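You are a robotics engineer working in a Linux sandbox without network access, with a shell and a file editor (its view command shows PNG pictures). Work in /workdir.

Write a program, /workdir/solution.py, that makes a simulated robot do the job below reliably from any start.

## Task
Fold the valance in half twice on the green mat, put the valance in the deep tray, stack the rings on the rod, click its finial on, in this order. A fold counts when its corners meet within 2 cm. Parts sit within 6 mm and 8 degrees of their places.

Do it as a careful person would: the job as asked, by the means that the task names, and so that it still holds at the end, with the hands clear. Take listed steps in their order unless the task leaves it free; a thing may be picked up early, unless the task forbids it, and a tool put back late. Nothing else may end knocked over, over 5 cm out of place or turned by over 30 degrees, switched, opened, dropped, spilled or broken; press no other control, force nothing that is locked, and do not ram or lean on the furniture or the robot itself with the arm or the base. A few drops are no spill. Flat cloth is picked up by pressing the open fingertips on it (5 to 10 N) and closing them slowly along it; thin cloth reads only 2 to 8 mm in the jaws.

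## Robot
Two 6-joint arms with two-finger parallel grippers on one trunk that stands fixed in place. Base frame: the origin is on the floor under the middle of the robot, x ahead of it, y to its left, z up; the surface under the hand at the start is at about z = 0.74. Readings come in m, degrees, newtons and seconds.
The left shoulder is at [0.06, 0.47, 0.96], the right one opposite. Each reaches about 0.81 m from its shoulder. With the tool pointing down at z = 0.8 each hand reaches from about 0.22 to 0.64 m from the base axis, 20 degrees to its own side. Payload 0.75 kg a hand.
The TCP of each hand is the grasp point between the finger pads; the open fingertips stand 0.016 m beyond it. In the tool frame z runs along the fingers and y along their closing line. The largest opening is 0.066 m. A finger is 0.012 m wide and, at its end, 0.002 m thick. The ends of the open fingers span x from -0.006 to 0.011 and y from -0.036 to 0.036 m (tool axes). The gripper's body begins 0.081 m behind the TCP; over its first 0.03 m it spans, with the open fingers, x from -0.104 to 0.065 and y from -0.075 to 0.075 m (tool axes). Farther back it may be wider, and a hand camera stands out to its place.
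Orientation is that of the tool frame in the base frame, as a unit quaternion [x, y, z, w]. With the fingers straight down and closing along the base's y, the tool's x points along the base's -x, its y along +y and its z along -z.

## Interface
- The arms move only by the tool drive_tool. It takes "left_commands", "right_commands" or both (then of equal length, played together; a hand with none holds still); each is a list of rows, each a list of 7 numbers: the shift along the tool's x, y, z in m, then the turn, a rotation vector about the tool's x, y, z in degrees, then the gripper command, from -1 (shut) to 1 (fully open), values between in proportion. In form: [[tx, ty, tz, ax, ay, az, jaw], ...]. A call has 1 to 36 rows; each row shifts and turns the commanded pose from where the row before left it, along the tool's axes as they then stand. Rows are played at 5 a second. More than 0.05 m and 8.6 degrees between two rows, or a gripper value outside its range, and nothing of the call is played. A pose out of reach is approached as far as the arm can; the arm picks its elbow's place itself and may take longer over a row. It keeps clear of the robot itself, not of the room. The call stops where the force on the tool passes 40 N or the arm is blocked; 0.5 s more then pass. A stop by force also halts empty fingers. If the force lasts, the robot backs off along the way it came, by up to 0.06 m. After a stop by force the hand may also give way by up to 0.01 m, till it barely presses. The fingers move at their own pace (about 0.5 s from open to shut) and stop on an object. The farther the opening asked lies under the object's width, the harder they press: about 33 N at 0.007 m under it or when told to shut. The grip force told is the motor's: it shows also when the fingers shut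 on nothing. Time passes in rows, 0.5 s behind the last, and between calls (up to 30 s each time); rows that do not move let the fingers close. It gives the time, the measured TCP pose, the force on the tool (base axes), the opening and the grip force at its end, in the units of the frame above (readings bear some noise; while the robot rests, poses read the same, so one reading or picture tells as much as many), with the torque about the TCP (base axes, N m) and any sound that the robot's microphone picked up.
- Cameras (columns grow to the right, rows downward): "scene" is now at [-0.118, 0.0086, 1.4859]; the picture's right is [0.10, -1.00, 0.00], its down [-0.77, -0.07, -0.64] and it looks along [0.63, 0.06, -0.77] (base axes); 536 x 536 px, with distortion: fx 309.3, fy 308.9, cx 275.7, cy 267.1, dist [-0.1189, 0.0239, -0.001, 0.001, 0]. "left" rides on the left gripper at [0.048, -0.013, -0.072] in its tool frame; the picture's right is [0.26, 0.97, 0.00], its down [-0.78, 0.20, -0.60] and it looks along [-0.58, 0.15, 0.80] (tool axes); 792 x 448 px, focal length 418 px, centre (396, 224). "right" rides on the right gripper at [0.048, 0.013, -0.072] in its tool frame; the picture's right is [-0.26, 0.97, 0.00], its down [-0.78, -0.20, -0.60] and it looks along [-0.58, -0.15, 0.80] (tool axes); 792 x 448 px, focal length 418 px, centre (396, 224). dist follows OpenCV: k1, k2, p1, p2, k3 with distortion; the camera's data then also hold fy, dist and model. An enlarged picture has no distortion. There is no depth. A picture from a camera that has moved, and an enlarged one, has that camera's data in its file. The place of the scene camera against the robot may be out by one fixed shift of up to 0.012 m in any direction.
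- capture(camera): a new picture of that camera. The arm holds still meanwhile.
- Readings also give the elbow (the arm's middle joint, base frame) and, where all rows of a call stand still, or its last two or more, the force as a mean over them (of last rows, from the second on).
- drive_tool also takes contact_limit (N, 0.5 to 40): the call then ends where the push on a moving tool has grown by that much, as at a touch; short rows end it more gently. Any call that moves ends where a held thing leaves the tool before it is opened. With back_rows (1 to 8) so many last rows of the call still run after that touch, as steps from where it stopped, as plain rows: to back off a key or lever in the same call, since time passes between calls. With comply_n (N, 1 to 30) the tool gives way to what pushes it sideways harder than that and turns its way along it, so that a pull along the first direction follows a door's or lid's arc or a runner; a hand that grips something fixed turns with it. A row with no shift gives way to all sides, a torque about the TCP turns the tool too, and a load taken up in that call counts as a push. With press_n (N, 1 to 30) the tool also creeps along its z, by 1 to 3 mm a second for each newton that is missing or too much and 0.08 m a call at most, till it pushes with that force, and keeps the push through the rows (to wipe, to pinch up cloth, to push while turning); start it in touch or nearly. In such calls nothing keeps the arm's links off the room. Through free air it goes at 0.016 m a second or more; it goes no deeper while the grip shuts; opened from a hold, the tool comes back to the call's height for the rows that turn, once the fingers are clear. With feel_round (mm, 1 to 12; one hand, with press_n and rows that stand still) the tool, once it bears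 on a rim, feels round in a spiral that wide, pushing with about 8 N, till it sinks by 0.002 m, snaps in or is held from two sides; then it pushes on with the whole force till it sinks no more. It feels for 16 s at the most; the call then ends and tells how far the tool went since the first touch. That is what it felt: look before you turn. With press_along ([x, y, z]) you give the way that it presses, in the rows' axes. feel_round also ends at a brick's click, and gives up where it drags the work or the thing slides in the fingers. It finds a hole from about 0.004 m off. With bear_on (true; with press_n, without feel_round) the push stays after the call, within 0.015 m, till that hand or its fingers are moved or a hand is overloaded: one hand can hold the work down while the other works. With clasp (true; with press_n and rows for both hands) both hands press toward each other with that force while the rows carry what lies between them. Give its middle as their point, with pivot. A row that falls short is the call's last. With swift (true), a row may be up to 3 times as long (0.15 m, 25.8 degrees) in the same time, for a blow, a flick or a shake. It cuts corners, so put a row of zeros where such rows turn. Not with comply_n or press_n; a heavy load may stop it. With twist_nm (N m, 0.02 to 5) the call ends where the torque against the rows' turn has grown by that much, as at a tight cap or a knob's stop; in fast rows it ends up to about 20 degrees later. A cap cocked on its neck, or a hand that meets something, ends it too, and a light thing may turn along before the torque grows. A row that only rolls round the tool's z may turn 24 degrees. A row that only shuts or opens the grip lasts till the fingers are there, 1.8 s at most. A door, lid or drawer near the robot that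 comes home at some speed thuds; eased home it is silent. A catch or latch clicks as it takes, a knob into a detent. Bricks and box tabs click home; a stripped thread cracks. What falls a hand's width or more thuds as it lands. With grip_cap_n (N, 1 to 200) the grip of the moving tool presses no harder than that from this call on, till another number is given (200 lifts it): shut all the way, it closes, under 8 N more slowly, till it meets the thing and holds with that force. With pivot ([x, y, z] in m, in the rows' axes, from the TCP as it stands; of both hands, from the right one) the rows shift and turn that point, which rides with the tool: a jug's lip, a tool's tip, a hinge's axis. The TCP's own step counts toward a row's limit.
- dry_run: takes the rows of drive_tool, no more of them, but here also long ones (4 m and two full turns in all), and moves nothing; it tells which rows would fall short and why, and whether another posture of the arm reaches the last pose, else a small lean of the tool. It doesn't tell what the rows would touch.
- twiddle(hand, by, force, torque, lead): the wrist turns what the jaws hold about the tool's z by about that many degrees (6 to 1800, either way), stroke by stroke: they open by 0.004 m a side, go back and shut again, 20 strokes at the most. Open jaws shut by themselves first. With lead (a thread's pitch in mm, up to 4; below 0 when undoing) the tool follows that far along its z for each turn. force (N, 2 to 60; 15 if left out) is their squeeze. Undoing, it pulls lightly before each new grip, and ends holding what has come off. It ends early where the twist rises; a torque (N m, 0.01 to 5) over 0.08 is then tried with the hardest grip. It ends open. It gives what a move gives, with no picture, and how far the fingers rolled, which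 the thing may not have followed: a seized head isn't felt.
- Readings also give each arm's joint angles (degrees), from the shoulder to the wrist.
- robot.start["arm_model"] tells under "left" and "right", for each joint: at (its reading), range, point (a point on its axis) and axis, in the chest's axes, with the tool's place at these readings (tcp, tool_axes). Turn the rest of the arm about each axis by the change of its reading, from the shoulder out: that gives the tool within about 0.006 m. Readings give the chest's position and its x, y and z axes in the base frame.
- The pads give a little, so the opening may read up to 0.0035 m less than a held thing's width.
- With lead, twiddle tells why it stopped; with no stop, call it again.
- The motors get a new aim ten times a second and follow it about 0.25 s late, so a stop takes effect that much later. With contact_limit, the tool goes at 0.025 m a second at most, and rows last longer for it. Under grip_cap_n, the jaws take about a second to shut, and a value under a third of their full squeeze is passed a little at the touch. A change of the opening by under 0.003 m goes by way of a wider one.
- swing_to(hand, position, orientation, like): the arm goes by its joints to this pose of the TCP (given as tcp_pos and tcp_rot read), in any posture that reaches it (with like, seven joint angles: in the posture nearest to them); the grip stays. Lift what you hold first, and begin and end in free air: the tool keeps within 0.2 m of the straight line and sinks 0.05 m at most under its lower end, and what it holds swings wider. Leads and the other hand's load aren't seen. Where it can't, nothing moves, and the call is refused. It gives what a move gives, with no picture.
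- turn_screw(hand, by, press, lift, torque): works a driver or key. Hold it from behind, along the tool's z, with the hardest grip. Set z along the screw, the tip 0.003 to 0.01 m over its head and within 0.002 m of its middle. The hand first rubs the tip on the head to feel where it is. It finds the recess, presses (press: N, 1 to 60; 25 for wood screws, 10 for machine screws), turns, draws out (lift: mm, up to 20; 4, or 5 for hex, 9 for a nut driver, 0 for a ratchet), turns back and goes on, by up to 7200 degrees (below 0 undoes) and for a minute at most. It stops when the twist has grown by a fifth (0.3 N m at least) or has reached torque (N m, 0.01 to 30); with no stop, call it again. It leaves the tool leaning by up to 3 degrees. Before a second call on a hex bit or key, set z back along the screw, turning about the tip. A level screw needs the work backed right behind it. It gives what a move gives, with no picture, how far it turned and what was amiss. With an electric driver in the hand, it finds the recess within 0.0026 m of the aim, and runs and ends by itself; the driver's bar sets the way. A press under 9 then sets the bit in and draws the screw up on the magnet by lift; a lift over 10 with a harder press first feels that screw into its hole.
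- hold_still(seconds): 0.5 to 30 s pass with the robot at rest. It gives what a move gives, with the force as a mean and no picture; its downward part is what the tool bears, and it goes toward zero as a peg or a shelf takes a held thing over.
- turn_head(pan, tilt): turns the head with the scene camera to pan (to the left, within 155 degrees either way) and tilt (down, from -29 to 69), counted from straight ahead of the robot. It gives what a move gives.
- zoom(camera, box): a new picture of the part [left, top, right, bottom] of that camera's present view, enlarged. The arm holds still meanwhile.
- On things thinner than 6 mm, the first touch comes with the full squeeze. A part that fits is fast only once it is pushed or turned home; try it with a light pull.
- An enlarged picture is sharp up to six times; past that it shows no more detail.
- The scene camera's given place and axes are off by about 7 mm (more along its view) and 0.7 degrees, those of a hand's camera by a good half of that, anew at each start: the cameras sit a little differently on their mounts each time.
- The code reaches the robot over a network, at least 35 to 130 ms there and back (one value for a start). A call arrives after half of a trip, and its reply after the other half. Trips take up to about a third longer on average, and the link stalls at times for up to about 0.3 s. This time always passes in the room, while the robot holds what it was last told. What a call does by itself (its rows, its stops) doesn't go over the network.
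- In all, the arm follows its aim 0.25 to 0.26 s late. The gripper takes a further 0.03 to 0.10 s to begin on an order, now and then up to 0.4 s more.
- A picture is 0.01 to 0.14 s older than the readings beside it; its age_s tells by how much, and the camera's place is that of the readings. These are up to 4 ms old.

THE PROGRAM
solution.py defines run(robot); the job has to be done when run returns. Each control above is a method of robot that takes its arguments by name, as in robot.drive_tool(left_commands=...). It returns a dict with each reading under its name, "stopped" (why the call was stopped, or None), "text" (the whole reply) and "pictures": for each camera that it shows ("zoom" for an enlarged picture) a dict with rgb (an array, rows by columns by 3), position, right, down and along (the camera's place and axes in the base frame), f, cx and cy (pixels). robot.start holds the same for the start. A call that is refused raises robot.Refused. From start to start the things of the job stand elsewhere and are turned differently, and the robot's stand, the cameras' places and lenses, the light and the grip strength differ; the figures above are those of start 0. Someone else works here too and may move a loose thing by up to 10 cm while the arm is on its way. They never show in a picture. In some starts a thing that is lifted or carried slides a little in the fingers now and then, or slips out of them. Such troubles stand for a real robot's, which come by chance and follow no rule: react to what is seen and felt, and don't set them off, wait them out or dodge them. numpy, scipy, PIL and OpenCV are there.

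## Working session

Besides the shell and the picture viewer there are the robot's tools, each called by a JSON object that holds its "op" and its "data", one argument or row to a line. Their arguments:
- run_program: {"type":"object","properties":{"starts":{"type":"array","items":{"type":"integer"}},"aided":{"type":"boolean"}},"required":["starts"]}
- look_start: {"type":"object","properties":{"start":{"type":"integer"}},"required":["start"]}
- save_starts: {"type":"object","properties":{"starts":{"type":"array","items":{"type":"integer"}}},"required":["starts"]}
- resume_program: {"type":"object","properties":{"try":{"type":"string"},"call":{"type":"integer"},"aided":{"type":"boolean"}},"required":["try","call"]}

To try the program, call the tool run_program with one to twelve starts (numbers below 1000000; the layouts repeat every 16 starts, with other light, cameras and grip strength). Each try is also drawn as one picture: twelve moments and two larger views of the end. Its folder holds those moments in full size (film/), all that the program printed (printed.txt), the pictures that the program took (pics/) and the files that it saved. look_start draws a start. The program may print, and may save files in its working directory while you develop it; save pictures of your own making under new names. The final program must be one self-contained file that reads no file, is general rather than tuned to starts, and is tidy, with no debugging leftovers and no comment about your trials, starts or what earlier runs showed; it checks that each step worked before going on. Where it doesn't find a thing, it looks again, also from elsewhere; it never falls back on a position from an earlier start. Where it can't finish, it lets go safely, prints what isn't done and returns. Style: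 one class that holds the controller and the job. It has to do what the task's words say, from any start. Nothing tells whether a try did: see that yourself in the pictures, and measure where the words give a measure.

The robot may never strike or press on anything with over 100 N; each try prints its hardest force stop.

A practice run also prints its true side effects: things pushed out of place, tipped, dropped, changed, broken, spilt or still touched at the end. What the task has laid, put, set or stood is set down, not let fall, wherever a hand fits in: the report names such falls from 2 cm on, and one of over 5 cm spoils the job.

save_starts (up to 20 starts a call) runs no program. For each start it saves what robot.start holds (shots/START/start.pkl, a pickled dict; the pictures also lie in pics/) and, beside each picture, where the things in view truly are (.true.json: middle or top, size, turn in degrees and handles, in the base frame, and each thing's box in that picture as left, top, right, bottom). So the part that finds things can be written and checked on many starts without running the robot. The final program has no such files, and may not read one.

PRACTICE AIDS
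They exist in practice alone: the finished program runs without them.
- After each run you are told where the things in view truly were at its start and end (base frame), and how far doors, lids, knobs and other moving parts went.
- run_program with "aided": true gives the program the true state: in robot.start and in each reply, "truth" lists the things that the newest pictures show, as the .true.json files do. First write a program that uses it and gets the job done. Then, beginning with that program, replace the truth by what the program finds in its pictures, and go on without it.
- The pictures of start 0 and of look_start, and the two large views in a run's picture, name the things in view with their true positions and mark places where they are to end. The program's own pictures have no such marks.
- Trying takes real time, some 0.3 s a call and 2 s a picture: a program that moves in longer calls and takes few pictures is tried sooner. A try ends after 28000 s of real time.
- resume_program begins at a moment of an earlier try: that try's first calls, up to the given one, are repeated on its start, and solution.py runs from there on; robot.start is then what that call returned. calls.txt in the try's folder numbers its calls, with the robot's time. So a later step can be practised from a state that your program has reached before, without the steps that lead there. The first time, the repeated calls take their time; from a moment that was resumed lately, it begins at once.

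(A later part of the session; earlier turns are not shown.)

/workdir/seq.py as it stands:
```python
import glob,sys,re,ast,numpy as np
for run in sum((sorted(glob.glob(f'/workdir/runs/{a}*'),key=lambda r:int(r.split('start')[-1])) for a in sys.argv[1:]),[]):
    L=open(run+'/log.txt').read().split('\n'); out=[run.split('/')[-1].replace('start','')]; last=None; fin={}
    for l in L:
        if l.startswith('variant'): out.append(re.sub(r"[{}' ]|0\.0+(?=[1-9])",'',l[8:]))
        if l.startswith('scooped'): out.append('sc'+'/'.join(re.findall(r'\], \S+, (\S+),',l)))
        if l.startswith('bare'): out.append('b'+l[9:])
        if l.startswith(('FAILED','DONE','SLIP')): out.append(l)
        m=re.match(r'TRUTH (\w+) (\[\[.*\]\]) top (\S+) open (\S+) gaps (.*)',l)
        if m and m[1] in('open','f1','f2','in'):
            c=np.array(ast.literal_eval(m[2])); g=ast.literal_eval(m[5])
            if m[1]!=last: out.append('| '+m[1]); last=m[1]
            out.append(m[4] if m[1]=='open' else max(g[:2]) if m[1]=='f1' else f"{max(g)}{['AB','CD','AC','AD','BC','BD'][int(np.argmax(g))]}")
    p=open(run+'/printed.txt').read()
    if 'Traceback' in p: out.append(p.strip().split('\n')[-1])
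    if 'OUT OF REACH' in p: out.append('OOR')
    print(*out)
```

{"op": "run_program", "data": {
  "starts": [2,5,8,12,22,23,26,27,29,30],
  "aided": true
}}

```text
start 2: the program ran to its end; ended at 144 s after 78 calls; force stops 0; side effects: cafe curtain is still touched; picture: runs/070_start2/film.png
truly, at the start (base frame, m): valance middle [0.434, 0.012, 0.746], its own corners [[0.379, -0.011, 0.742], [0.331, -0.234, 0.745], [0.425, 0.038, 0.754], [0.553, 0.255, 0.742]], 60% lying open; green mat top [0.612, 0.019, 0.74], turned -90.0 degrees; order tray top [0.403, -0.368, 0.745], turned -88.0 degrees; curtain ring rod middle [0.515, 0.31, 0.785], turned -90.0 degrees; curtain ring middle [0.314, 0.296, 0.75], turned 159.0 degrees; curtain ring middle [0.361, 0.484, 0.745], turned -103.0 degrees; curtain ring middle [0.489, 0.515, 0.745], turned -98.0 degrees; curtain ring middle [0.4, 0.371, 0.75], turned 6.0 degrees; curtain ring middle [0.564, 0.398, 0.745], turned 35.0 degrees; ball finial middle [0.256, 0.357, 0.76], turned 80.0 degrees; curtain ring tray middle [0.333, 0.324, 0.744], turned -88.0 degrees; deep tray middle [0.403, -0.368, 0.755], turned -88.0 degrees
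truly, at the end (base frame, m): valance middle [0.383, 0.032, 0.749], its own corners [[0.251, -0.112, 0.746], [0.258, -0.101, 0.741], [0.268, 0.176, 0.741], [0.268, 0.167, 0.745]], 44% lying open; curtain ring rod middle [0.515, 0.31, 0.785], turned -90.0 degrees; curtain ring middle [0.314, 0.296, 0.75], turned 159.0 degrees; curtain ring middle [0.361, 0.484, 0.745], turned -103.0 degrees; curtain ring middle [0.4, 0.371, 0.75], turned 6.0 degrees; ball finial middle [0.256, 0.357, 0.76], turned 80.0 degrees; curtain ring tray middle [0.333, 0.324, 0.744], turned -88.0 degrees; deep tray middle [0.403, -0.368, 0.755], turned -88.0 degrees

start 5: the program ran to its end; ended at 432 s after 280 calls; force stops 0; side effects: none; picture: runs/070_start5/film.png
truly, at the start (base frame, m): valance middle [0.434, 0.011, 0.746], its own corners [[0.379, -0.011, 0.742], [0.331, -0.235, 0.745], [0.425, 0.037, 0.754], [0.553, 0.255, 0.742]], 60% lying open; green mat top [0.612, 0.019, 0.74], turned -90.0 degrees; order tray top [0.449, -0.38, 0.745], turned -82.0 degrees; curtain ring rod middle [0.546, 0.359, 0.785], turned -87.0 degrees; curtain ring middle [0.371, 0.455, 0.745], turned -77.0 degrees; curtain ring middle [0.284, 0.34, 0.75], turned -44.0 degrees; curtain ring middle [0.39, 0.335, 0.75], turned -100.0 degrees; curtain ring middle [0.304, 0.263, 0.75], turned -14.0 degrees; curtain ring middle [0.316, 0.565, 0.745], turned -18.0 degrees; ball finial middle [0.418, 0.263, 0.76], turned -94.0 degrees; curtain ring tray middle [0.349, 0.303, 0.744], turned -94.0 degrees; deep tray middle [0.449, -0.38, 0.755], turned -82.0 degrees
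truly, at the end (base frame, m): valance middle [0.448, -0.37, 0.749], its own corners [[0.316, -0.307, 0.746], [0.324, -0.305, 0.748], [0.325, -0.296, 0.748], [0.323, -0.309, 0.751]], 27% lying open; green mat top [0.612, 0.019, 0.74], turned -90.0 degrees; order tray top [0.445, -0.38, 0.745], turned -83.0 degrees; curtain ring rod middle [0.546, 0.359, 0.785], turned -87.0 degrees; curtain ring middle [0.546, 0.36, 0.772], turned -89.0 degrees; curtain ring middle [0.548, 0.36, 0.803], turned -27.0 degrees; curtain ring middle [0.545, 0.36, 0.761], turned -82.0 degrees; curtain ring middle [0.547, 0.36, 0.793], turned 23.0 degrees; curtain ring middle [0.545, 0.359, 0.782], turned -122.0 degrees; ball finial middle [0.546, 0.359, 0.834], turned -76.0 degrees; curtain ring tray middle [0.349, 0.303, 0.744], turned -94.0 degrees; bobbin case middle [0.35, -0.62, 0.747], turned -90.0 degrees; deep tray middle [0.445, -0.38, 0.755], turned -83.0 degrees; hem guide middle [0.275, -0.664, 0.748], turned -90.0 degrees; bobbin cover middle [0.445, -0.625, 0.758], turned -90.0 degrees; wound bobbin middle [0.35, -0.69, 0.746], turned -90.0 degrees

start 8: the program ran to its end; ended at 526 s after 333 calls; force stops 0; side effects: none; picture: runs/070_start8/film.png
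truly, at the start (base frame, m): valance middle [0.434, 0.011, 0.746], its own corners [[0.379, -0.011, 0.742], [0.331, -0.235, 0.745], [0.425, 0.037, 0.754], [0.553, 0.255, 0.742]], 60% lying open; green mat top [0.612, 0.019, 0.74], turned -90.0 degrees; order tray top [0.408, -0.383, 0.745], turned -94.0 degrees; curtain ring rod middle [0.54, 0.323, 0.785], turned 154.0 degrees; curtain ring middle [0.257, 0.482, 0.745], turned 117.0 degrees; curtain ring middle [0.287, 0.323, 0.75], turned -134.0 degrees; curtain ring middle [0.357, 0.378, 0.75], turned -92.0 degrees; curtain ring middle [0.295, 0.394, 0.75], turned -119.0 degrees; curtain ring middle [0.587, 0.468, 0.745], turned -23.0 degrees; ball finial middle [0.404, 0.302, 0.76], turned -78.0 degrees; curtain ring tray middle [0.354, 0.343, 0.744], turned -92.0 degrees; deep tray middle [0.408, -0.383, 0.755], turned -94.0 degrees
truly, at the end (base frame, m): valance middle [0.413, -0.373, 0.749], its own corners [[0.298, -0.289, 0.746], [0.309, -0.28, 0.75], [0.316, -0.262, 0.746], [0.315, -0.272, 0.753]], 27% lying open; green mat top [0.612, 0.019, 0.74], turned -90.0 degrees; order tray top [0.406, -0.381, 0.745], turned -94.0 degrees; curtain ring rod middle [0.54, 0.323, 0.785], turned 154.0 degrees; curtain ring middle [0.54, 0.322, 0.803], turned 99.0 degrees; curtain ring middle [0.541, 0.323, 0.793], turned -121.0 degrees; curtain ring middle [0.539, 0.322, 0.772], turned -79.0 degrees; curtain ring middle [0.541, 0.321, 0.782], turned -56.0 degrees; curtain ring middle [0.541, 0.323, 0.761], turned -37.0 degrees; ball finial middle [0.54, 0.323, 0.834], turned -66.0 degrees; curtain ring tray middle [0.354, 0.343, 0.744], turned -92.0 degrees; deep tray middle [0.406, -0.381, 0.755], turned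 -94.0 degrees; bobbin case middle [0.35, -0.62, 0.747], turned -90.0 degrees; hem guide middle [0.275, -0.664, 0.748], turned -90.0 degrees; bobbin cover middle [0.445, -0.625, 0.758], turned -90.0 degrees; wound bobbin middle [0.35, -0.69, 0.746], turned -90.0 degrees

start 12: the program ran to its end; ended at 393 s after 258 calls; force stops 0; side effects: none; picture: runs/070_start12/film.png
truly, at the start (base frame, m): valance middle [0.434, 0.011, 0.746], its own corners [[0.379, -0.011, 0.742], [0.331, -0.235, 0.745], [0.425, 0.037, 0.754], [0.553, 0.255, 0.742]], 60% lying open; green mat top [0.612, 0.019, 0.74], turned -90.0 degrees; order tray top [0.443, -0.374, 0.745], turned -93.0 degrees; curtain ring rod middle [0.564, 0.403, 0.785], turned -23.0 degrees; curtain ring middle [0.34, 0.377, 0.75], turned -72.0 degrees; curtain ring middle [0.371, 0.544, 0.745], turned -168.0 degrees; curtain ring middle [0.493, 0.271, 0.745], turned -88.0 degrees; curtain ring middle [0.276, 0.366, 0.75], turned 33.0 degrees; curtain ring middle [0.32, 0.465, 0.745], turned 135.0 degrees; ball finial middle [0.408, 0.304, 0.76], turned -81.0 degrees; curtain ring tray middle [0.331, 0.327, 0.744], turned -81.0 degrees
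truly, at the end (base frame, m): valance middle [0.443, -0.381, 0.749], its own corners [[0.323, -0.304, 0.746], [0.328, -0.306, 0.748], [0.324, -0.298, 0.749], [0.33, -0.302, 0.751]], 27% lying open; green mat top [0.612, 0.019, 0.74], turned -90.0 degrees; order tray top [0.443, -0.374, 0.745], turned -92.0 degrees; curtain ring rod middle [0.564, 0.403, 0.785], turned -23.0 degrees; curtain ring middle [0.564, 0.401, 0.782], turned -60.0 degrees; curtain ring middle [0.563, 0.401, 0.772], turned -176.0 degrees; curtain ring middle [0.563, 0.401, 0.761], turned -76.0 degrees; curtain ring middle [0.563, 0.402, 0.803], turned 86.0 degrees; curtain ring middle [0.562, 0.401, 0.793], turned 127.0 degrees; ball finial middle [0.564, 0.403, 0.834], turned -60.0 degrees; curtain ring tray middle [0.331, 0.327, 0.744], turned -81.0 degrees; deep tray middle [0.443, -0.374, 0.755], turned -92.0 degrees; bobbin case middle [0.35, -0.62, 0.747], turned -90.0 degrees; hem guide middle [0.275, -0.664, 0.748], turned -90.0 degrees; bobbin cover middle [0.445, -0.625, 0.758], turned -90.0 degrees; wound bobbin middle [0.35, -0.69, 0.746], turned -90.0 degrees

start 22: the program ran to its end; ended at 425 s after 287 calls; force stops 0; side effects: none; picture: runs/070_start22/film.png
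truly, at the start (base frame, m): valance middle [0.483, 0.112, 0.746], its own corners [[0.429, 0.089, 0.742], [0.381, -0.134, 0.745], [0.475, 0.138, 0.754], [0.603, 0.356, 0.742]], 60% lying open; green mat top [0.662, 0.119, 0.74], turned -90.0 degrees; order tray top [0.496, -0.274, 0.745], turned -95.0 degrees; curtain ring rod middle [0.617, 0.416, 0.785], turned -116.0 degrees; curtain ring middle [0.31, 0.45, 0.75], turned -90.0 degrees; curtain ring middle [0.484, 0.541, 0.745], turned -103.0 degrees; curtain ring middle [0.311, 0.38, 0.75], turned -69.0 degrees; curtain ring middle [0.363, 0.548, 0.745], turned -85.0 degrees; curtain ring middle [0.575, 0.513, 0.745], turned 91.0 degrees; ball finial middle [0.436, 0.362, 0.76], turned -115.0 degrees; curtain ring tray middle [0.38, 0.415, 0.744], turned -90.0 degrees; deep tray middle [0.496, -0.274, 0.755], turned -95.0 degrees
truly, at the end (base frame, m): valance middle [0.504, -0.271, 0.749], its own corners [[0.394, -0.177, 0.746], [0.4, -0.177, 0.748], [0.404, -0.167, 0.747], [0.401, -0.177, 0.751]], 26% lying open; green mat top [0.662, 0.119, 0.74], turned -90.0 degrees; order tray top [0.494, -0.272, 0.745], turned -96.0 degrees; curtain ring rod middle [0.617, 0.416, 0.785], turned -116.0 degrees; curtain ring middle [0.618, 0.416, 0.803], turned -65.0 degrees; curtain ring middle [0.616, 0.415, 0.772], turned -115.0 degrees; curtain ring middle [0.617, 0.416, 0.793], turned -34.0 degrees; curtain ring middle [0.617, 0.415, 0.782], turned -100.0 degrees; curtain ring middle [0.617, 0.417, 0.761], turned 66.0 degrees; ball finial middle [0.617, 0.416, 0.834], turned -100.0 degrees; curtain ring tray middle [0.38, 0.414, 0.744], turned -90.0 degrees; hem guide middle [0.325, -0.564, 0.748], turned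 -90.0 degrees; bobbin case middle [0.4, -0.52, 0.747], turned -90.0 degrees; wound bobbin middle [0.4, -0.59, 0.746], turned -90.0 degrees; guide thumb nut middle [0.32, -0.655, 0.745], turned -90.0 degrees; bobbin cover middle [0.495, -0.525, 0.758], turned -90.0 degrees

start 23: the program ran to its end; ended at 400 s after 257 calls; force stops 0; side effects: none; picture: runs/070_start23/film.png
truly, at the start (base frame, m): valance middle [0.484, 0.061, 0.746], its own corners [[0.429, 0.039, 0.742], [0.381, -0.185, 0.745], [0.475, 0.087, 0.754], [0.603, 0.305, 0.742]], 60% lying open; green mat top [0.662, 0.069, 0.74], turned -90.0 degrees; order tray top [0.481, -0.342, 0.745], turned -92.0 degrees; curtain ring rod middle [0.572, 0.378, 0.785], turned -83.0 degrees; curtain ring middle [0.331, 0.412, 0.75], turned -101.0 degrees; curtain ring middle [0.531, 0.566, 0.745], turned -132.0 degrees; curtain ring middle [0.535, 0.462, 0.745], turned -94.0 degrees; curtain ring middle [0.406, 0.329, 0.75], turned 119.0 degrees; curtain ring middle [0.435, 0.403, 0.75], turned 25.0 degrees; ball finial middle [0.68, 0.358, 0.755], turned -26.0 degrees; curtain ring tray middle [0.381, 0.369, 0.744], turned -101.0 degrees; deep tray middle [0.481, -0.342, 0.755], turned -92.0 degrees
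truly, at the end (base frame, m): valance middle [0.482, -0.347, 0.748], its own corners [[0.362, -0.269, 0.746], [0.368, -0.268, 0.748], [0.369, -0.259, 0.749], [0.369, -0.268, 0.752]], 26% lying open; green mat top [0.662, 0.069, 0.74], turned -90.0 degrees; order tray top [0.476, -0.342, 0.745], turned -93.0 degrees; curtain ring rod middle [0.572, 0.378, 0.785], turned -83.0 degrees; curtain ring middle [0.573, 0.379, 0.803], turned -101.0 degrees; curtain ring middle [0.571, 0.378, 0.772], turned -152.0 degrees; curtain ring middle [0.571, 0.379, 0.761], turned -74.0 degrees; curtain ring middle [0.573, 0.379, 0.793], turned 129.0 degrees; curtain ring middle [0.573, 0.379, 0.782], turned -35.0 degrees; ball finial middle [0.572, 0.378, 0.834], turned -26.0 degrees; curtain ring tray middle [0.381, 0.369, 0.744], turned -101.0 degrees; hem guide middle [0.325, -0.614, 0.748], turned -90.0 degrees; bobbin case middle [0.4, -0.57, 0.747], turned -90.0 degrees; deep tray middle [0.476, -0.342, 0.755], turned -93.0 degrees; wound bobbin middle [0.4, -0.64, 0.746], turned -90.0 degrees; bobbin cover middle [0.495, -0.575, 0.758], turned -90.0 degrees

start 26: the program ran to its end; ended at 422 s after 285 calls; force stops 0; side effects: none; picture: runs/070_start26/film.png
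truly, at the start (base frame, m): valance middle [0.434, 0.111, 0.746], its own corners [[0.379, 0.089, 0.742], [0.331, -0.135, 0.745], [0.425, 0.137, 0.754], [0.553, 0.355, 0.742]], 60% lying open; green mat top [0.612, 0.119, 0.74], turned -90.0 degrees; order tray top [0.423, -0.28, 0.745], turned -83.0 degrees; curtain ring rod middle [0.515, 0.41, 0.785], turned -90.0 degrees; curtain ring middle [0.393, 0.452, 0.75], turned -167.0 degrees; curtain ring middle [0.272, 0.369, 0.75], turned -84.0 degrees; curtain ring middle [0.336, 0.447, 0.75], turned -84.0 degrees; curtain ring middle [0.271, 0.567, 0.745], turned 139.0 degrees; curtain ring middle [0.544, 0.495, 0.745], turned -46.0 degrees; ball finial middle [0.446, 0.615, 0.755], turned -19.0 degrees; curtain ring tray middle [0.338, 0.412, 0.744], turned -84.0 degrees; deep tray middle [0.423, -0.28, 0.755], turned -83.0 degrees
truly, at the end (base frame, m): valance middle [0.423, -0.289, 0.748], its own corners [[0.288, -0.246, 0.746], [0.292, -0.237, 0.748], [0.294, -0.225, 0.746], [0.295, -0.235, 0.751]], 26% lying open; green mat top [0.612, 0.119, 0.74], turned -90.0 degrees; order tray top [0.422, -0.281, 0.745], turned -83.0 degrees; curtain ring rod middle [0.515, 0.41, 0.785], turned -90.0 degrees; curtain ring middle [0.515, 0.41, 0.772], turned -175.0 degrees; curtain ring middle [0.514, 0.41, 0.793], turned -71.0 degrees; curtain ring middle [0.514, 0.41, 0.782], turned -71.0 degrees; curtain ring middle [0.513, 0.41, 0.803], turned 108.0 degrees; curtain ring middle [0.515, 0.41, 0.761], turned 13.0 degrees; ball finial middle [0.515, 0.41, 0.834], turned -42.0 degrees; curtain ring tray middle [0.338, 0.412, 0.744], turned -84.0 degrees; hem guide middle [0.275, -0.564, 0.748], turned -90.0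 degrees; bobbin case middle [0.35, -0.52, 0.747], turned -90.0 degrees; wound bobbin middle [0.35, -0.59, 0.746], turned -90.0 degrees; bobbin cover middle [0.445, -0.525, 0.758], turned -90.0 degrees; guide thumb nut middle [0.27, -0.655, 0.745], turned -90.0 degrees

start 27: the program ran to its end; ended at 418 s after 270 calls; force stops 0; side effects: none; picture: runs/070_start27/film.png
truly, at the start (base frame, m): valance middle [0.434, 0.012, 0.746], its own corners [[0.379, -0.011, 0.742], [0.331, -0.234, 0.745], [0.425, 0.038, 0.754], [0.553, 0.255, 0.742]], 60% lying open; green mat top [0.612, 0.019, 0.74], turned -90.0 degrees; order tray top [0.429, -0.372, 0.745], turned -94.0 degrees; curtain ring rod middle [0.569, 0.324, 0.785], turned 2.0 degrees; curtain ring middle [0.308, 0.503, 0.745], turned 86.0 degrees; curtain ring middle [0.259, 0.285, 0.75], turned -83.0 degrees; curtain ring middle [0.252, 0.367, 0.75], turned 97.0 degrees; curtain ring middle [0.482, 0.349, 0.745], turned 53.0 degrees; curtain ring middle [0.546, 0.499, 0.745], turned -42.0 degrees; ball finial middle [0.325, 0.295, 0.76], turned -115.0 degrees; curtain ring tray middle [0.324, 0.329, 0.744], turned -83.0 degrees; deep tray middle [0.429, -0.372, 0.755], turned -94.0 degrees
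truly, at the end (base frame, m): valance middle [0.43, -0.378, 0.749], its own corners [[0.308, -0.301, 0.746], [0.314, -0.301, 0.748], [0.314, -0.292, 0.75], [0.315, -0.297, 0.754]], 26% lying open; green mat top [0.612, 0.019, 0.74], turned -90.0 degrees; order tray top [0.429, -0.372, 0.745], turned -94.0 degrees; curtain ring rod middle [0.569, 0.324, 0.785], turned 2.0 degrees; curtain ring middle [0.569, 0.326, 0.782], turned 61.0 degrees; curtain ring middle [0.57, 0.326, 0.793], turned -88.0 degrees; curtain ring middle [0.569, 0.326, 0.803], turned 112.0 degrees; curtain ring middle [0.568, 0.325, 0.772], turned 37.0 degrees; curtain ring middle [0.569, 0.324, 0.761], turned -59.0 degrees; ball finial middle [0.569, 0.324, 0.834], turned -101.0 degrees; curtain ring tray middle [0.324, 0.329, 0.744], turned -83.0 degrees; deep tray middle [0.429, -0.372, 0.755], turned -94.0 degrees; bobbin case middle [0.35, -0.62, 0.747], turned -90.0 degrees; hem guide middle [0.275, -0.664, 0.748], turned -90.0 degrees; bobbin cover middle [0.445, -0.625, 0.758], turned -90.0 degrees; wound bobbin middle [0.35, -0.69, 0.746], turned -90.0 degrees

start 29: the program ran to its end; ended at 469 s after 299 calls; force stops 0; side effects: none; picture: runs/070_start29/film.png
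truly, at the start (base frame, m): valance middle [0.434, 0.111, 0.746], its own corners [[0.379, 0.089, 0.742], [0.331, -0.135, 0.745], [0.425, 0.137, 0.754], [0.553, 0.355, 0.742]], 60% lying open; green mat top [0.612, 0.119, 0.74], turned -90.0 degrees; order tray top [0.385, -0.279, 0.745], turned -94.0 degrees; curtain ring rod middle [0.517, 0.483, 0.785], turned -1.0 degrees; curtain ring middle [0.392, 0.601, 0.745], turned 141.0 degrees; curtain ring middle [0.273, 0.375, 0.75], turned -85.0 degrees; curtain ring middle [0.422, 0.373, 0.75], turned 163.0 degrees; curtain ring middle [0.622, 0.487, 0.745], turned -118.0 degrees; curtain ring middle [0.531, 0.391, 0.745], turned -131.0 degrees; ball finial middle [0.282, 0.552, 0.755], turned -98.0 degrees; curtain ring tray middle [0.34, 0.415, 0.744], turned -85.0 degrees; deep tray middle [0.385, -0.279, 0.755], turned -94.0 degrees
truly, at the end (base frame, m): valance middle [0.387, -0.287, 0.749], its own corners [[0.265, -0.209, 0.746], [0.27, -0.209, 0.749], [0.275, -0.196, 0.747], [0.276, -0.206, 0.751]], 26% lying open; green mat top [0.612, 0.119, 0.74], turned -90.0 degrees; order tray top [0.386, -0.28, 0.745], turned -94.0 degrees; curtain ring rod middle [0.517, 0.483, 0.785], turned -1.0 degrees; curtain ring middle [0.517, 0.482, 0.793], turned 128.0 degrees; curtain ring middle [0.517, 0.482, 0.803], turned -65.0 degrees; curtain ring middle [0.518, 0.482, 0.782], turned 174.0 degrees; curtain ring middle [0.518, 0.483, 0.761], turned -116.0 degrees; curtain ring middle [0.517, 0.482, 0.772], turned -63.0 degrees; ball finial middle [0.517, 0.483, 0.834], turned -118.0 degrees; curtain ring tray middle [0.34, 0.415, 0.744], turned -85.0 degrees; hem guide middle [0.275, -0.564, 0.748], turned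 -90.0 degrees; bobbin case middle [0.35, -0.52, 0.747], turned -90.0 degrees; wound bobbin middle [0.35, -0.59, 0.746], turned -90.0 degrees; bobbin cover middle [0.445, -0.525, 0.758], turned -90.0 degrees; deep tray middle [0.386, -0.28, 0.755], turned -94.0 degrees

start 30: the program ran to its end; ended at 419 s after 264 calls; force stops 0; side effects: none; picture: runs/070_start30/film.png
truly, at the start (base frame, m): valance middle [0.434, 0.011, 0.746], its own corners [[0.379, -0.011, 0.742], [0.331, -0.235, 0.745], [0.425, 0.037, 0.754], [0.553, 0.255, 0.742]], 60% lying open; green mat top [0.612, 0.019, 0.74], turned -90.0 degrees; order tray top [0.446, -0.391, 0.745], turned -81.0 degrees; curtain ring rod middle [0.626, 0.327, 0.785], turned -22.0 degrees; curtain ring middle [0.261, 0.346, 0.75], turned -89.0 degrees; curtain ring middle [0.406, 0.343, 0.75], turned 44.0 degrees; curtain ring middle [0.512, 0.278, 0.745], turned -179.0 degrees; curtain ring middle [0.495, 0.364, 0.745], turned 14.0 degrees; curtain ring middle [0.397, 0.484, 0.745], turned -44.0 degrees; ball finial middle [0.253, 0.275, 0.76], turned 163.0 degrees; curtain ring tray middle [0.331, 0.313, 0.744], turned -89.0 degrees
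truly, at the end (base frame, m): valance middle [0.445, -0.399, 0.75], its own corners [[0.316, -0.332, 0.746], [0.325, -0.331, 0.748], [0.321, -0.323, 0.748], [0.323, -0.335, 0.753]], 25% lying open; green mat top [0.612, 0.019, 0.74], turned -90.0 degrees; order tray top [0.444, -0.389, 0.745], turned -82.0 degrees; curtain ring rod middle [0.626, 0.327, 0.785], turned -22.0 degrees; curtain ring middle [0.627, 0.326, 0.803], turned -133.0 degrees; curtain ring middle [0.626, 0.327, 0.782], turned 50.0 degrees; curtain ring middle [0.625, 0.327, 0.761], turned -173.0 degrees; curtain ring middle [0.625, 0.328, 0.772], turned 10.0 degrees; curtain ring middle [0.625, 0.326, 0.793], turned -59.0 degrees; ball finial middle [0.626, 0.327, 0.834], turned 150.0 degrees; curtain ring tray middle [0.331, 0.313, 0.744], turned -89.0 degrees; deep tray middle [0.444, -0.389, 0.755], turned -82.0 degrees; bobbin case middle [0.35, -0.62, 0.747], turned -90.0 degrees; hem guide middle [0.275, -0.664, 0.748], turned -90.0 degrees; bobbin cover middle [0.445, -0.625, 0.758], turned -90.0 degrees; wound bobbin middle [0.35, -0.69, 0.746], turned -90.0 degrees
```

```bash
cd /workdir; python3 seq.py 070
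```

```text
070_2 d2:2 | open 0.6 0.91 | f1 17 15 b FAILED Slipped()
070_5  | open 0.6 0.92 | f1 24 9 b3 | f2 21AD 9AB sc10.1/3.1 | in 22CD 16CD 16CD 16AC 16AC 15AC 15AC DONE
070_8 d2:2 | open 0.6 0.91 | f1 18 15 13 13 12 12 12 12 b3 | f2 18AD 10AC sc10.8/3.6 | in 20AC 19AC 20AC 24AC 34AC 33AC DONE
070_12  | open 0.6 0.97 | f1 17 10 b3 | f2 19AD 13AC sc8.1/5.7 | in 13AD 9AD DONE
070_22  | open 0.6 0.93 | f1 21 12 b4 | f2 15CD 13CD 13BC sc9.9/4.0 | in 23CD 20CD 18CD 13CD 15CD 14AC DONE
070_23 d2:2 | open 0.6 0.91 | f1 16 12 b4 | f2 21AD 15AC sc6.6/4.2 | in 19AD 12AC 12AC DONE
070_26 d2:2 | open 0.6 0.93 | f1 15 11 10 b5 | f2 19AD 14AC sc9.2/5.3 | in 22AC 22AC 22AC 22AC 23AC 22AC DONE
070_27  | open 0.6 0.93 | f1 18 15 11 b3 | f2 25AD 16AC 15AC sc7.4/4.4 | in 15AD 11AC DONE
070_29 d2:2 | open 0.6 0.94 | f1 16 9 b3 | f2 22AD 13BC sc10.1/3.5 | in 20AD 17AC 17AC 17AC 15AC 15AC DONE
070_30  | open 0.6 0.92 | f1 15 11 b3 | f2 21AD 21AD 16AC sc9.2/5.2 | in 16CD 12CD 12CD DONE
```

```bash
cd /workdir; ls; wc -l src/*.py dev.py e48.py; cat mk.sh; cat e48.py; cat src/00_head.py
```

```text
__pycache__
base.py
dev.py
e1.py
e10.py
e11.py
e12.py
e13.py
e14.py
e15.py
e16.py
e17.py
e18.py
e19.py
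e2.py
e20.py
e21.py
e22.py
e23.py
e24.py
e25.py
e26.py
e27.py
e28.py
e29.py
e3.py
e30.py
e31.py
e32.py
e33.py
e34.py
e35.py
e36.py
e37.py
e38.py
e39.py
e4.py
e40.py
e41.py
e42.py
e43.py
e44.py
e45.py
e46.py
e47.py
e48.py
e5.py
e6.py
e7.py
e8.py
e9.py
fitarm.py
grid.py
mk.sh
ms.py
off1.py
pics
rel.py
runs
seq.py
sheet.py
shots
solution.py
src
start0
t.py
t1.py
t2.py
t3.py
t_aim.py
t_cal.py
t_cl.py
t_cl2.py
t_col.py
t_fin.py
t_flap.py
t_fr.py
t_geo.py
t_hov.py
t_lay.py
t_loc.py
t_loc2.py
t_prof.py
t_st.py
t_top.py
tab.py
tips.py
tools.py
v
   70 src/00_head.py
   55 src/10_geom.py
  123 src/20_cam.py
   91 src/30_arm.py
  143 src/40_move.py
   58 src/50_look.py
  117 src/53_locate.py
  117 src/55_find.py
  227 src/60_cloth.py
  298 src/70_rings.py
   85 dev.py
   11 e48.py
 1395 total
#!/bin/bash
# mk.sh exp.py : development build
cd /workdir; cat src/[0-8]*.py dev.py $1 > solution.py; python3 -m py_compile solution.py
def run(robot):
    P.update(variant({},{'d2':0.002}))
    j=Dev(Spy(robot))
    try:
        j.calibrate(); j.choose_lane(); j.checkpoint('cal')
        j.stage='open'; o=j.open_out(); j.learn_corner(o); j.checkpoint('flat'); j.fold_first(o); j.checkpoint('fold1')
        j.stage='f1'; o=j.dress('left',(j.near+0.13,j.lane),0,1); j.checkpoint('even'); j.fold_second(o); j.checkpoint('fold2')
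        j.stage='f2'; o=j.dress('left',(j.near+0.13,j.lane+0.08),0,2); j.checkpoint('dressed')
        j.stage='in'; home=j.into_tray(o); j.checkpoint('tray')
        j.stack_rings(); j.checkpoint('rings'); j.click_finial(); j.note('DONE')
    except (Failed,Slipped) as e: j.note('FAILED',repr(e)); j.snap('failed',hands=HANDS)
"""Open out and fold a valance, lay it in the deep tray, stack the rings on the rod, click the finial on.

All places are kept in the frame of the cutting mat, whose printed grid serves to correct the
cameras and, through the hand cameras, the arms.  Poses are 4 x 4 matrices; a hand's pose is that
of the point between its fingertips.
"""
import cv2
import numpy as np
from scipy import ndimage
from scipy.optimize import least_squares
from scipy.spatial.transform import Rotation

HANDS = ("left", "right")
UP = np.array([0.0, 0.0, 1.0])
MAT_Z = 0.74
MAT_RGB = np.array([85.0, 122.0, 88.0], np.float32)   # pictures are balanced to give the mat this colour
GRID = 0.05
MAX_GAP = 0.066
TIP = np.array([0.003, 0.0, 0.016])   # middle of the fingertips in the tool frame
PRESS = 0.002                         # how far below the surface the fingertips are sent, for 5 to 10 N
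REACH = 0.578                         # shoulder to wrist, with the elbow still a little bent
WRIST_BEND = np.radians(119)

VALANCE = np.array([0.477, 0.347])
DRESSING = {1: (np.array([0.24, 0.349]), (0.012, 0.007), 0.6, 0.0025),   # by number of folds: top layer's size, how far inside
            2: (np.array([0.235, 0.167]), (0.009, 0.009), 0.0, 0.006)}   # its corner may lie, veer ahead, fingertips' height
RUMPLED = 0.96                        # part of its length that a rumpled edge spans
DEEP_TRAY = np.array([0.30, 0.24, 0.03])
RING_TRAY = np.array([0.21, 0.15, 0.009])
TRAY_FLOOR, TRAY_RIM = 0.005, 0.005
RING_RADIUS, RING_HEIGHT = 0.021, 0.0105
BASE_RADIUS, BASE_HEIGHT = 0.040, 0.0155
SHAFT_RADIUS, SHAFT_TOP, PEG_TOP = 0.0113, 0.078, 0.089
FINIAL = ((0.015, 0), (0.0167, 0.003), (0.017, 0.018), (0.0132, 0.027), (0.006, 0.031))   # radius and height
PARTS = {"ring": (RING_RADIUS, RING_HEIGHT / 2, 0.0008),   # radius, its height, and that of the fingertips
         "finial": (0.0165, 0.014, 0.0055)}
LIKE_ENOUGH = {"ring": 0.55, "finial": 0.5, "rod": 0.55, "deep tray": 0.8, "ring tray": 0.8}


class Failed(Exception):
    """A step could not be finished."""


class Slipped(Exception):
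    """The cloth is not, or no longer, in both hands."""


class Job:
    def __init__(self, robot):
        self.robot = robot
        self.state = robot.start
        self.phase = None                                  # where the grid's lines lie
        self.scene_error = np.eye(4)
        self.gains = {}
        self.stacked = 0
        self.misses = []
        self.shoulder, self.links = {}, {}
        for hand in HANDS:
            model = robot.start["arm_model"][hand]
            points = np.array([model["point"][i] for i in (1, 3, 5)] + [model["tcp"]])
            self.shoulder[hand] = points[0] + robot.start["chest position"]
            self.links[hand] = np.linalg.norm(np.diff(points, axis=0), axis=1)
        self.errors = {hand: np.zeros(19) for hand in HANDS}
        self.sightings = {hand: [] for hand in HANDS}
        self.tip_pixels = {}
        self.command = {hand: self.reading(hand) for hand in HANDS}
        self.goal = {hand: self.where(hand) for hand in HANDS}
        self.adrift = set(HANDS)                           # hands whose command isn't known exactly
        self.gap = {hand: MAX_GAP for hand in HANDS}
```

```bash
cd /workdir; cat src/60_cloth.py
```

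```text
    # ------------------------------------------------------------------ handling cloth

    def across(self, hand, point, closing, height):
        """A pose at the point whose fingers close along this direction, leaning outward as needed."""
        ahead = self.left_of(closing)
        ahead = ahead * np.sign(ahead @ (point - self.shoulder[hand][:2]))
        pose = self.downward(self.at(point, height), self.yaw_of(ahead))
        return self.reachable(hand, pose, -pose[:3, 1])

    def has_cloth(self, hand):
        return self.state[hand + "_finger_gap"] > 0.0008

    def come_down(self, poses, gap):
        """Bring the open hands down on these poses from above."""
        self.travel({hand: self.reachable(hand, self.shifted(pose, 0.1 * UP)) for hand, pose in poses.items()}, gap)
        self.move({hand: self.reachable(hand, self.shifted(pose, 0.03 * UP)) for hand, pose in poses.items()}, grip_cap_n=200)
        self.move(poses, speed=0.05)

    def rise(self, hands, height=0.1):
        self.move({hand: self.reachable(hand, self.pose(self.at(self.goal[hand][:3, 3], height), self.goal[hand][:3, :3]))
                   for hand in hands}, speed=0.12)
        for hand in hands:
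            self.anchor(hand)

    def pinch(self, poses, gap=0.04):
        """Pleat up the cloth between the fingers at each hand's pose; a hand that gets none tries again, pressing harder."""
        for _ in range(3):
            self.come_down(poses, gap)
            if not self.grip(poses, 0.003, 6):
                self.grip(poses, 0.003, 2)
            self.grip(poses, 0.0, 3, grip_cap_n=8)
            self.st('pinched',poses)
            poses = {hand: self.shifted(pose, -0.0015 * UP) for hand, pose in poses.items() if not self.has_cloth(hand)}
            if not poses:
                return
            self.rise(poses, 0.05)
        raise Slipped

    def scoop(self, holds, reach=0.032):
        """Slide one finger under a folded edge while the other comes over it; holds are (edge, way inward, yaw)."""
        def pose(hand, gap):
            edge, inward, yaw = holds[hand]
            tilt = np.radians(16 if hand == "left" else 23)
            axes = self.turn(tilt * np.cross(np.r_[inward, 0], UP)) @ self.downward(UP, yaw)[:3, :3]
            closing = axes[:, 1] * np.sign(axes[:2, 1] @ inward)
            lower = self.at(edge + (reach - 0.005 - gap * np.cos(tilt)) * inward, 0.002 * np.sin(tilt))
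            lean = closing * np.sign(np.cross(lower - self.shoulder[hand], UP) @ closing)
            return self.reachable(hand, self.pose(lower + gap / 2 * closing, axes), lean)

        gaps = np.linspace(reach + 0.002, 0.006, 8)
        self.come_down({hand: pose(hand, gaps[0]) for hand in holds}, gaps[0])
        if not self.play({hand: [(pose(hand, gap), gap) for gap in gaps[1:]] for hand in holds}):
            self.play({hand: [(pose(hand, gaps[-1]), gaps[-1])] * 2 for hand in holds})
        self.grip(holds, 0.0, 3, grip_cap_n=12)
        self.st('scooped')
        if not all(map(self.has_cloth, holds)):
            raise Slipped

    def take_hold(self, slack=0.0):
        """Note how the two hands hold the cloth, to carry it as on a bar.  Gives the bar's middle and direction."""
        left, right = (self.goal[hand][:2, 3] for hand in HANDS)
        heading = self.yaw_of(left - right) - 90
        self.span = np.linalg.norm(left - right) - slack
        self.hold = {hand: self.turn(-np.radians(heading) * UP) @ self.goal[hand][:3, :3] for hand in HANDS}
        return (left + right) / 2, heading

    def bar(self, heading, stations):
        """The hands' paths that take the bar, square to the heading, through (x, y, height) stations."""
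        paths = {}
        for hand, side in zip(HANDS, (1, -1)):
            axes = self.turn(np.radians(heading) * UP) @ self.hold[hand]
            offset = side * self.span / 2 * self.left_of(self.heading(heading))
            paths[hand] = [self.reachable(hand, self.pose(self.at(offset + (x, y), height), axes)) for x, y, height in stations]
        return paths

    def carry(self, heading, stations, speed=0.12, rest=0):
        if not self.move(self.bar(heading, stations), speed, rest=rest) or not all(map(self.has_cloth, HANDS)):
            raise Slipped
        for hand in HANDS:
            self.anchor(hand)

    def lay(self, heading, start, path, gap, sweep, speed=0.1):
        """Hang the cloth, lay it down along a path of (distance from start, height), and sweep the open fingers out of it."""
        stations = [(*(start + distance * self.heading(heading)), height) for distance, height in path + sweep]
        self.carry(heading, stations[:1], rest=4)
        self.snap('hang',start+0.2*self.heading(heading),0.8*P['snap'])
        self.carry(heading, stations[1:len(path)], speed)
        self.grip(HANDS, gap, 2)
        self.move(self.bar(heading, stations[len(path):]), speed=0.1)
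        self.park(*HANDS)

    # ------------------------------------------------------------------ the valance

    def see_tray(self):
        """The deep tray's middle and the direction of its long side."""
        for centre, size in (((0.43, -0.28), 0.6), ((0.5, -0.2), 1.1)):
            tray = self.find_tray(self.scene_view(self.at(centre, 0), size), "deep tray", np.array(centre))
            if tray is not None:
                return tray
        raise Failed("the deep tray is not to be seen")

    def choose_lane(self):
        """Where to fold: where both hands reach, left of the deep tray and beyond the mat's near edge."""
        centre, yaw = self.see_tray()
        left = centre[1] + np.abs(self.heading(yaw)[::-1]) @ DEEP_TRAY[:2] / 2
        self.lane = max(0.035, left + VALANCE[1] / 2 + 0.015)
        rgb, places = self.top_view(self.scene_view(self.at((0.3, 0), 0), 0.5), (0.3, 0), 0.4, pixel=0.002)
        self.near = max(0.25, places[self.is_mat(rgb).mean(axis=1) > 0.3, 0, 0].min(initial=0.3) + 0.018)
        self.note('lane',self.lane,self.near)

    def open_out(self):
        """Hang the valance by the ends of a short edge and lay it down flat, till it lies so.  Gives its outline."""
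        for _ in range(6):
            outline = self.see_cloth((0.5, self.lane), 0.7)
            misfit, area = self.misfit(outline, VALANCE)
            self.note('flat?',misfit,area)
            if misfit < 0.075 and area > 0.85:
                return outline
            holds = self.flap_holds(outline)
            self.note(holds and [h[0]*1000 for h in holds.values()])
            if holds is None:
                raise Failed('no flap')
            self.pinch({"left": self.across("left", *holds["left"], 0.002), "right": self.across("right", *holds["right"], -PRESS)}, 0.036)
            self.rise(HANDS, 0.08)
            self.take_hold()
            self.hold = {hand: self.downward(UP, yaw)[:3, :3] for hand, yaw in zip(HANDS, (-90, 90))}
            self.span = VALANCE[1] - 0.085
            self.carry(-30, [(0.4, self.lane, 0.25)], 0.2)
            self.span = VALANCE[1] - 0.072
            self.carry(0, [(0.3, self.lane, 0.48)], 0.2)
            self.span = VALANCE[1] - 0.062
            self.lay(0, np.array([0.275, self.lane]), [(-0.06, 0.5), (-0.04, 0.46), (0.055, 0.385), (0.275, 0.17), (0.385, 0.06), (0.42, 0.03)],
                     0.024, [(0.425, 0.07), (0.33, 0.15)], 0.15)
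        raise Failed("the valance could not be opened out")

    def fold_first(self, outline):
        """Lift the valance by the middles of its long edges, so that it hangs double, and lay it down so."""
        corners = self.corners(outline)
        edges = {hand: self.along(outline, corners[index], way, VALANCE[0] / 2)
                 for hand, index, way in (("left", 3, -1), ("right", 0, 1))}
        self.pinch({hand: self.across(hand, point + 0.016 * inward, self.left_of(inward), -PRESS)
                    for hand, (point, inward) in edges.items()})
        middle, _ = self.take_hold(-P['t1'])
        self.carry(0, [(middle[0] - 0.015, self.lane, 0.1)], 0.15)
        self.carry(0, [(middle[0] - 0.065, self.lane, 0.27)], 0.15)
        self.lay(0, np.array([self.near, self.lane]), [(-0.025, 0.25), (-0.01, 0.225), (0.1, 0.14), (0.2, 0.045), (0.23, 0.012), (0.23+P['d1'], 0.008)],
                 0.024, [(0.265+P['d1'], 0.02), (0.265+P['d1'], 0.1)], 0.12)

    def dress(self, hand, centre, floor, folds):
        """Draw the top layer outward with a light touch, till its corner lies close to those under it.  Gives the outline."""
        size, aim, veer, touch = DRESSING[folds]
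        height, before = floor + touch, None
        for strokes_left in range(7, -1, -1):
            outline = self.see_cloth(centre, size.max() + 0.16, floor + 0.003)
            score, top, ways, inside = self.top_corner(outline, size, floor + touch + 0.002)
            excess = np.maximum(inside - aim, 0)
            length = np.linalg.norm(excess)
            self.note('top', folds, round(score, 2), inside * 1000, round(height - floor, 4))
            if length < 0.0025 or not strokes_left:
                return outline
            if before is not None and before[1] - length < 0.0015:
                height += 0.001 if np.linalg.norm(top - before[0]) > 0.004 else -0.0015 * (height > floor + touch - 0.003)
            before = top, length
            stroke = np.clip(1.2 * length + 0.003, 0.007, 0.014) * self.unit(veer * excess[1] * ways[0] - excess @ ways)
            pose = self.across(hand, top + (0.026, 0.02) @ ways, ways[1], height)
            self.come_down({hand: pose}, 0.012)
            self.move({hand: self.shifted(pose, np.r_[stroke, 0])}, speed=0.02, rest=1)
            self.rise([hand])
            self.park(hand)

    def fold_second(self, outline):
        """Lift the double valance by the middles of its crease and of its lower layer's free edge, and lay it to the left."""
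        corners = self.corners(outline)
        near, far = (self.along(outline, corners[start], 1, np.linalg.norm(corners[start] - corners[end]) / 2)[0]
                     for start, end in ((3, 0), (1, 2)))
        ahead = self.unit(far - near)
        bare = self.bare_strip(near, ahead)
        near = near + 0.004 * self.left_of(ahead) + np.clip(bare - 0.011, -0.004, 0.006) * ahead
        self.note('bare', bare)
        self.pinch({"right": self.downward(self.at(near, -0.003), self.yaw_of(-ahead)),
                    "left": self.across("left", far - 0.018 * ahead, self.left_of(ahead), -PRESS)})
        middle, heading = self.take_hold(-0.002)
        self.carry(heading, [(*middle, 0.08)])
        self.snap('lift',(middle[0],self.lane),0.5*P['snap'])
        self.carry(-90, [(*middle, 0.2)])
        self.lay(-90, np.array([middle[0], self.lane + 0.157+P['d2']/2]), [(-0.018, 0.185), (-0.006, 0.16), (0.072, 0.1), (0.132, 0.045), (0.162, 0.014), (0.162+P['d2'], 0.012)],
                 0.028, [(0.192+P['d2'], 0.025), (0.192+P['d2'], 0.1)])

    def slide_tray(self, start, end):
        """Grip the deep tray's left wall and slide the tray from one (middle, yaw) to another."""
        def wall(tray, height):
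            point = tray[0] + (DEEP_TRAY[1] - TRAY_RIM) / 2 * self.left_of(self.heading(tray[1]))
            return self.downward(self.at(point, height), tray[1], 10)

        self.travel({"right": self.reachable("right", wall(start, 0.1))}, 0.02)
        self.move({"right": [wall(start, height) for height in (0.05, 0.019)]}, speed=0.08)
        self.grip(["right"], 0.0, 3, grip_cap_n=200)
        self.st('wall',['right'])
        self.move({"right": wall(end, 0.019)}, speed=0.1, rest=2)
        self.grip(["right"], 0.018, 2)
        self.rise(["right"])
        self.park("right")

    def into_tray(self, outline):
        """Draw the tray up to the folded valance, drag that in over the wall by its crease, and slide the tray back."""
        corners = self.corners(outline)
        crease = (corners[0] + corners[1]) / 2
        home = self.see_tray()
        self.slide_tray(home, (crease + (0.01, -0.039 - DEEP_TRAY[1] / 2), 0))
        (x, y), yaw = self.see_tray()
        self.note('tray',home[0]*1000,home[1],x,y,yaw)
        inward = self.left_of(self.unit(corners[1] - corners[0]))
        length = np.linalg.norm(corners[1] - corners[0])
        self.scoop({hand: (self.along(outline, corners[0], 1, distance)[0], inward, self.yaw_of(way * self.left_of(inward)))
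                    for hand, distance, way in (("left", 0.022, 1), ("right", length - 0.026, -1))})
        middle, heading = self.take_hold()
        self.hold = {hand: self.downward(UP, yaw)[:3, :3] for hand, yaw in zip(HANDS, (90, -90))}
        self.carry(heading, [(*middle, 0.045)], 0.08)
        self.carry(87 + yaw, [(x + 0.008, y + side, height) for side, height in
                              ((0.12, 0.055), (0.06, 0.055), (0.0, 0.05), (-0.045, 0.035), (-0.068, 0.019))], 0.08)
        self.grip(HANDS, 0.024, 2)
        self.move(self.bar(87 + yaw, [(x + 0.008, y - 0.076, height) for height in (0.04, 0.1)]), speed=0.1)
        self.park(*HANDS)
        self.dress("right", (x, y), TRAY_FLOOR, 2)
        self.slide_tray(self.see_tray(), home)
        return home
```

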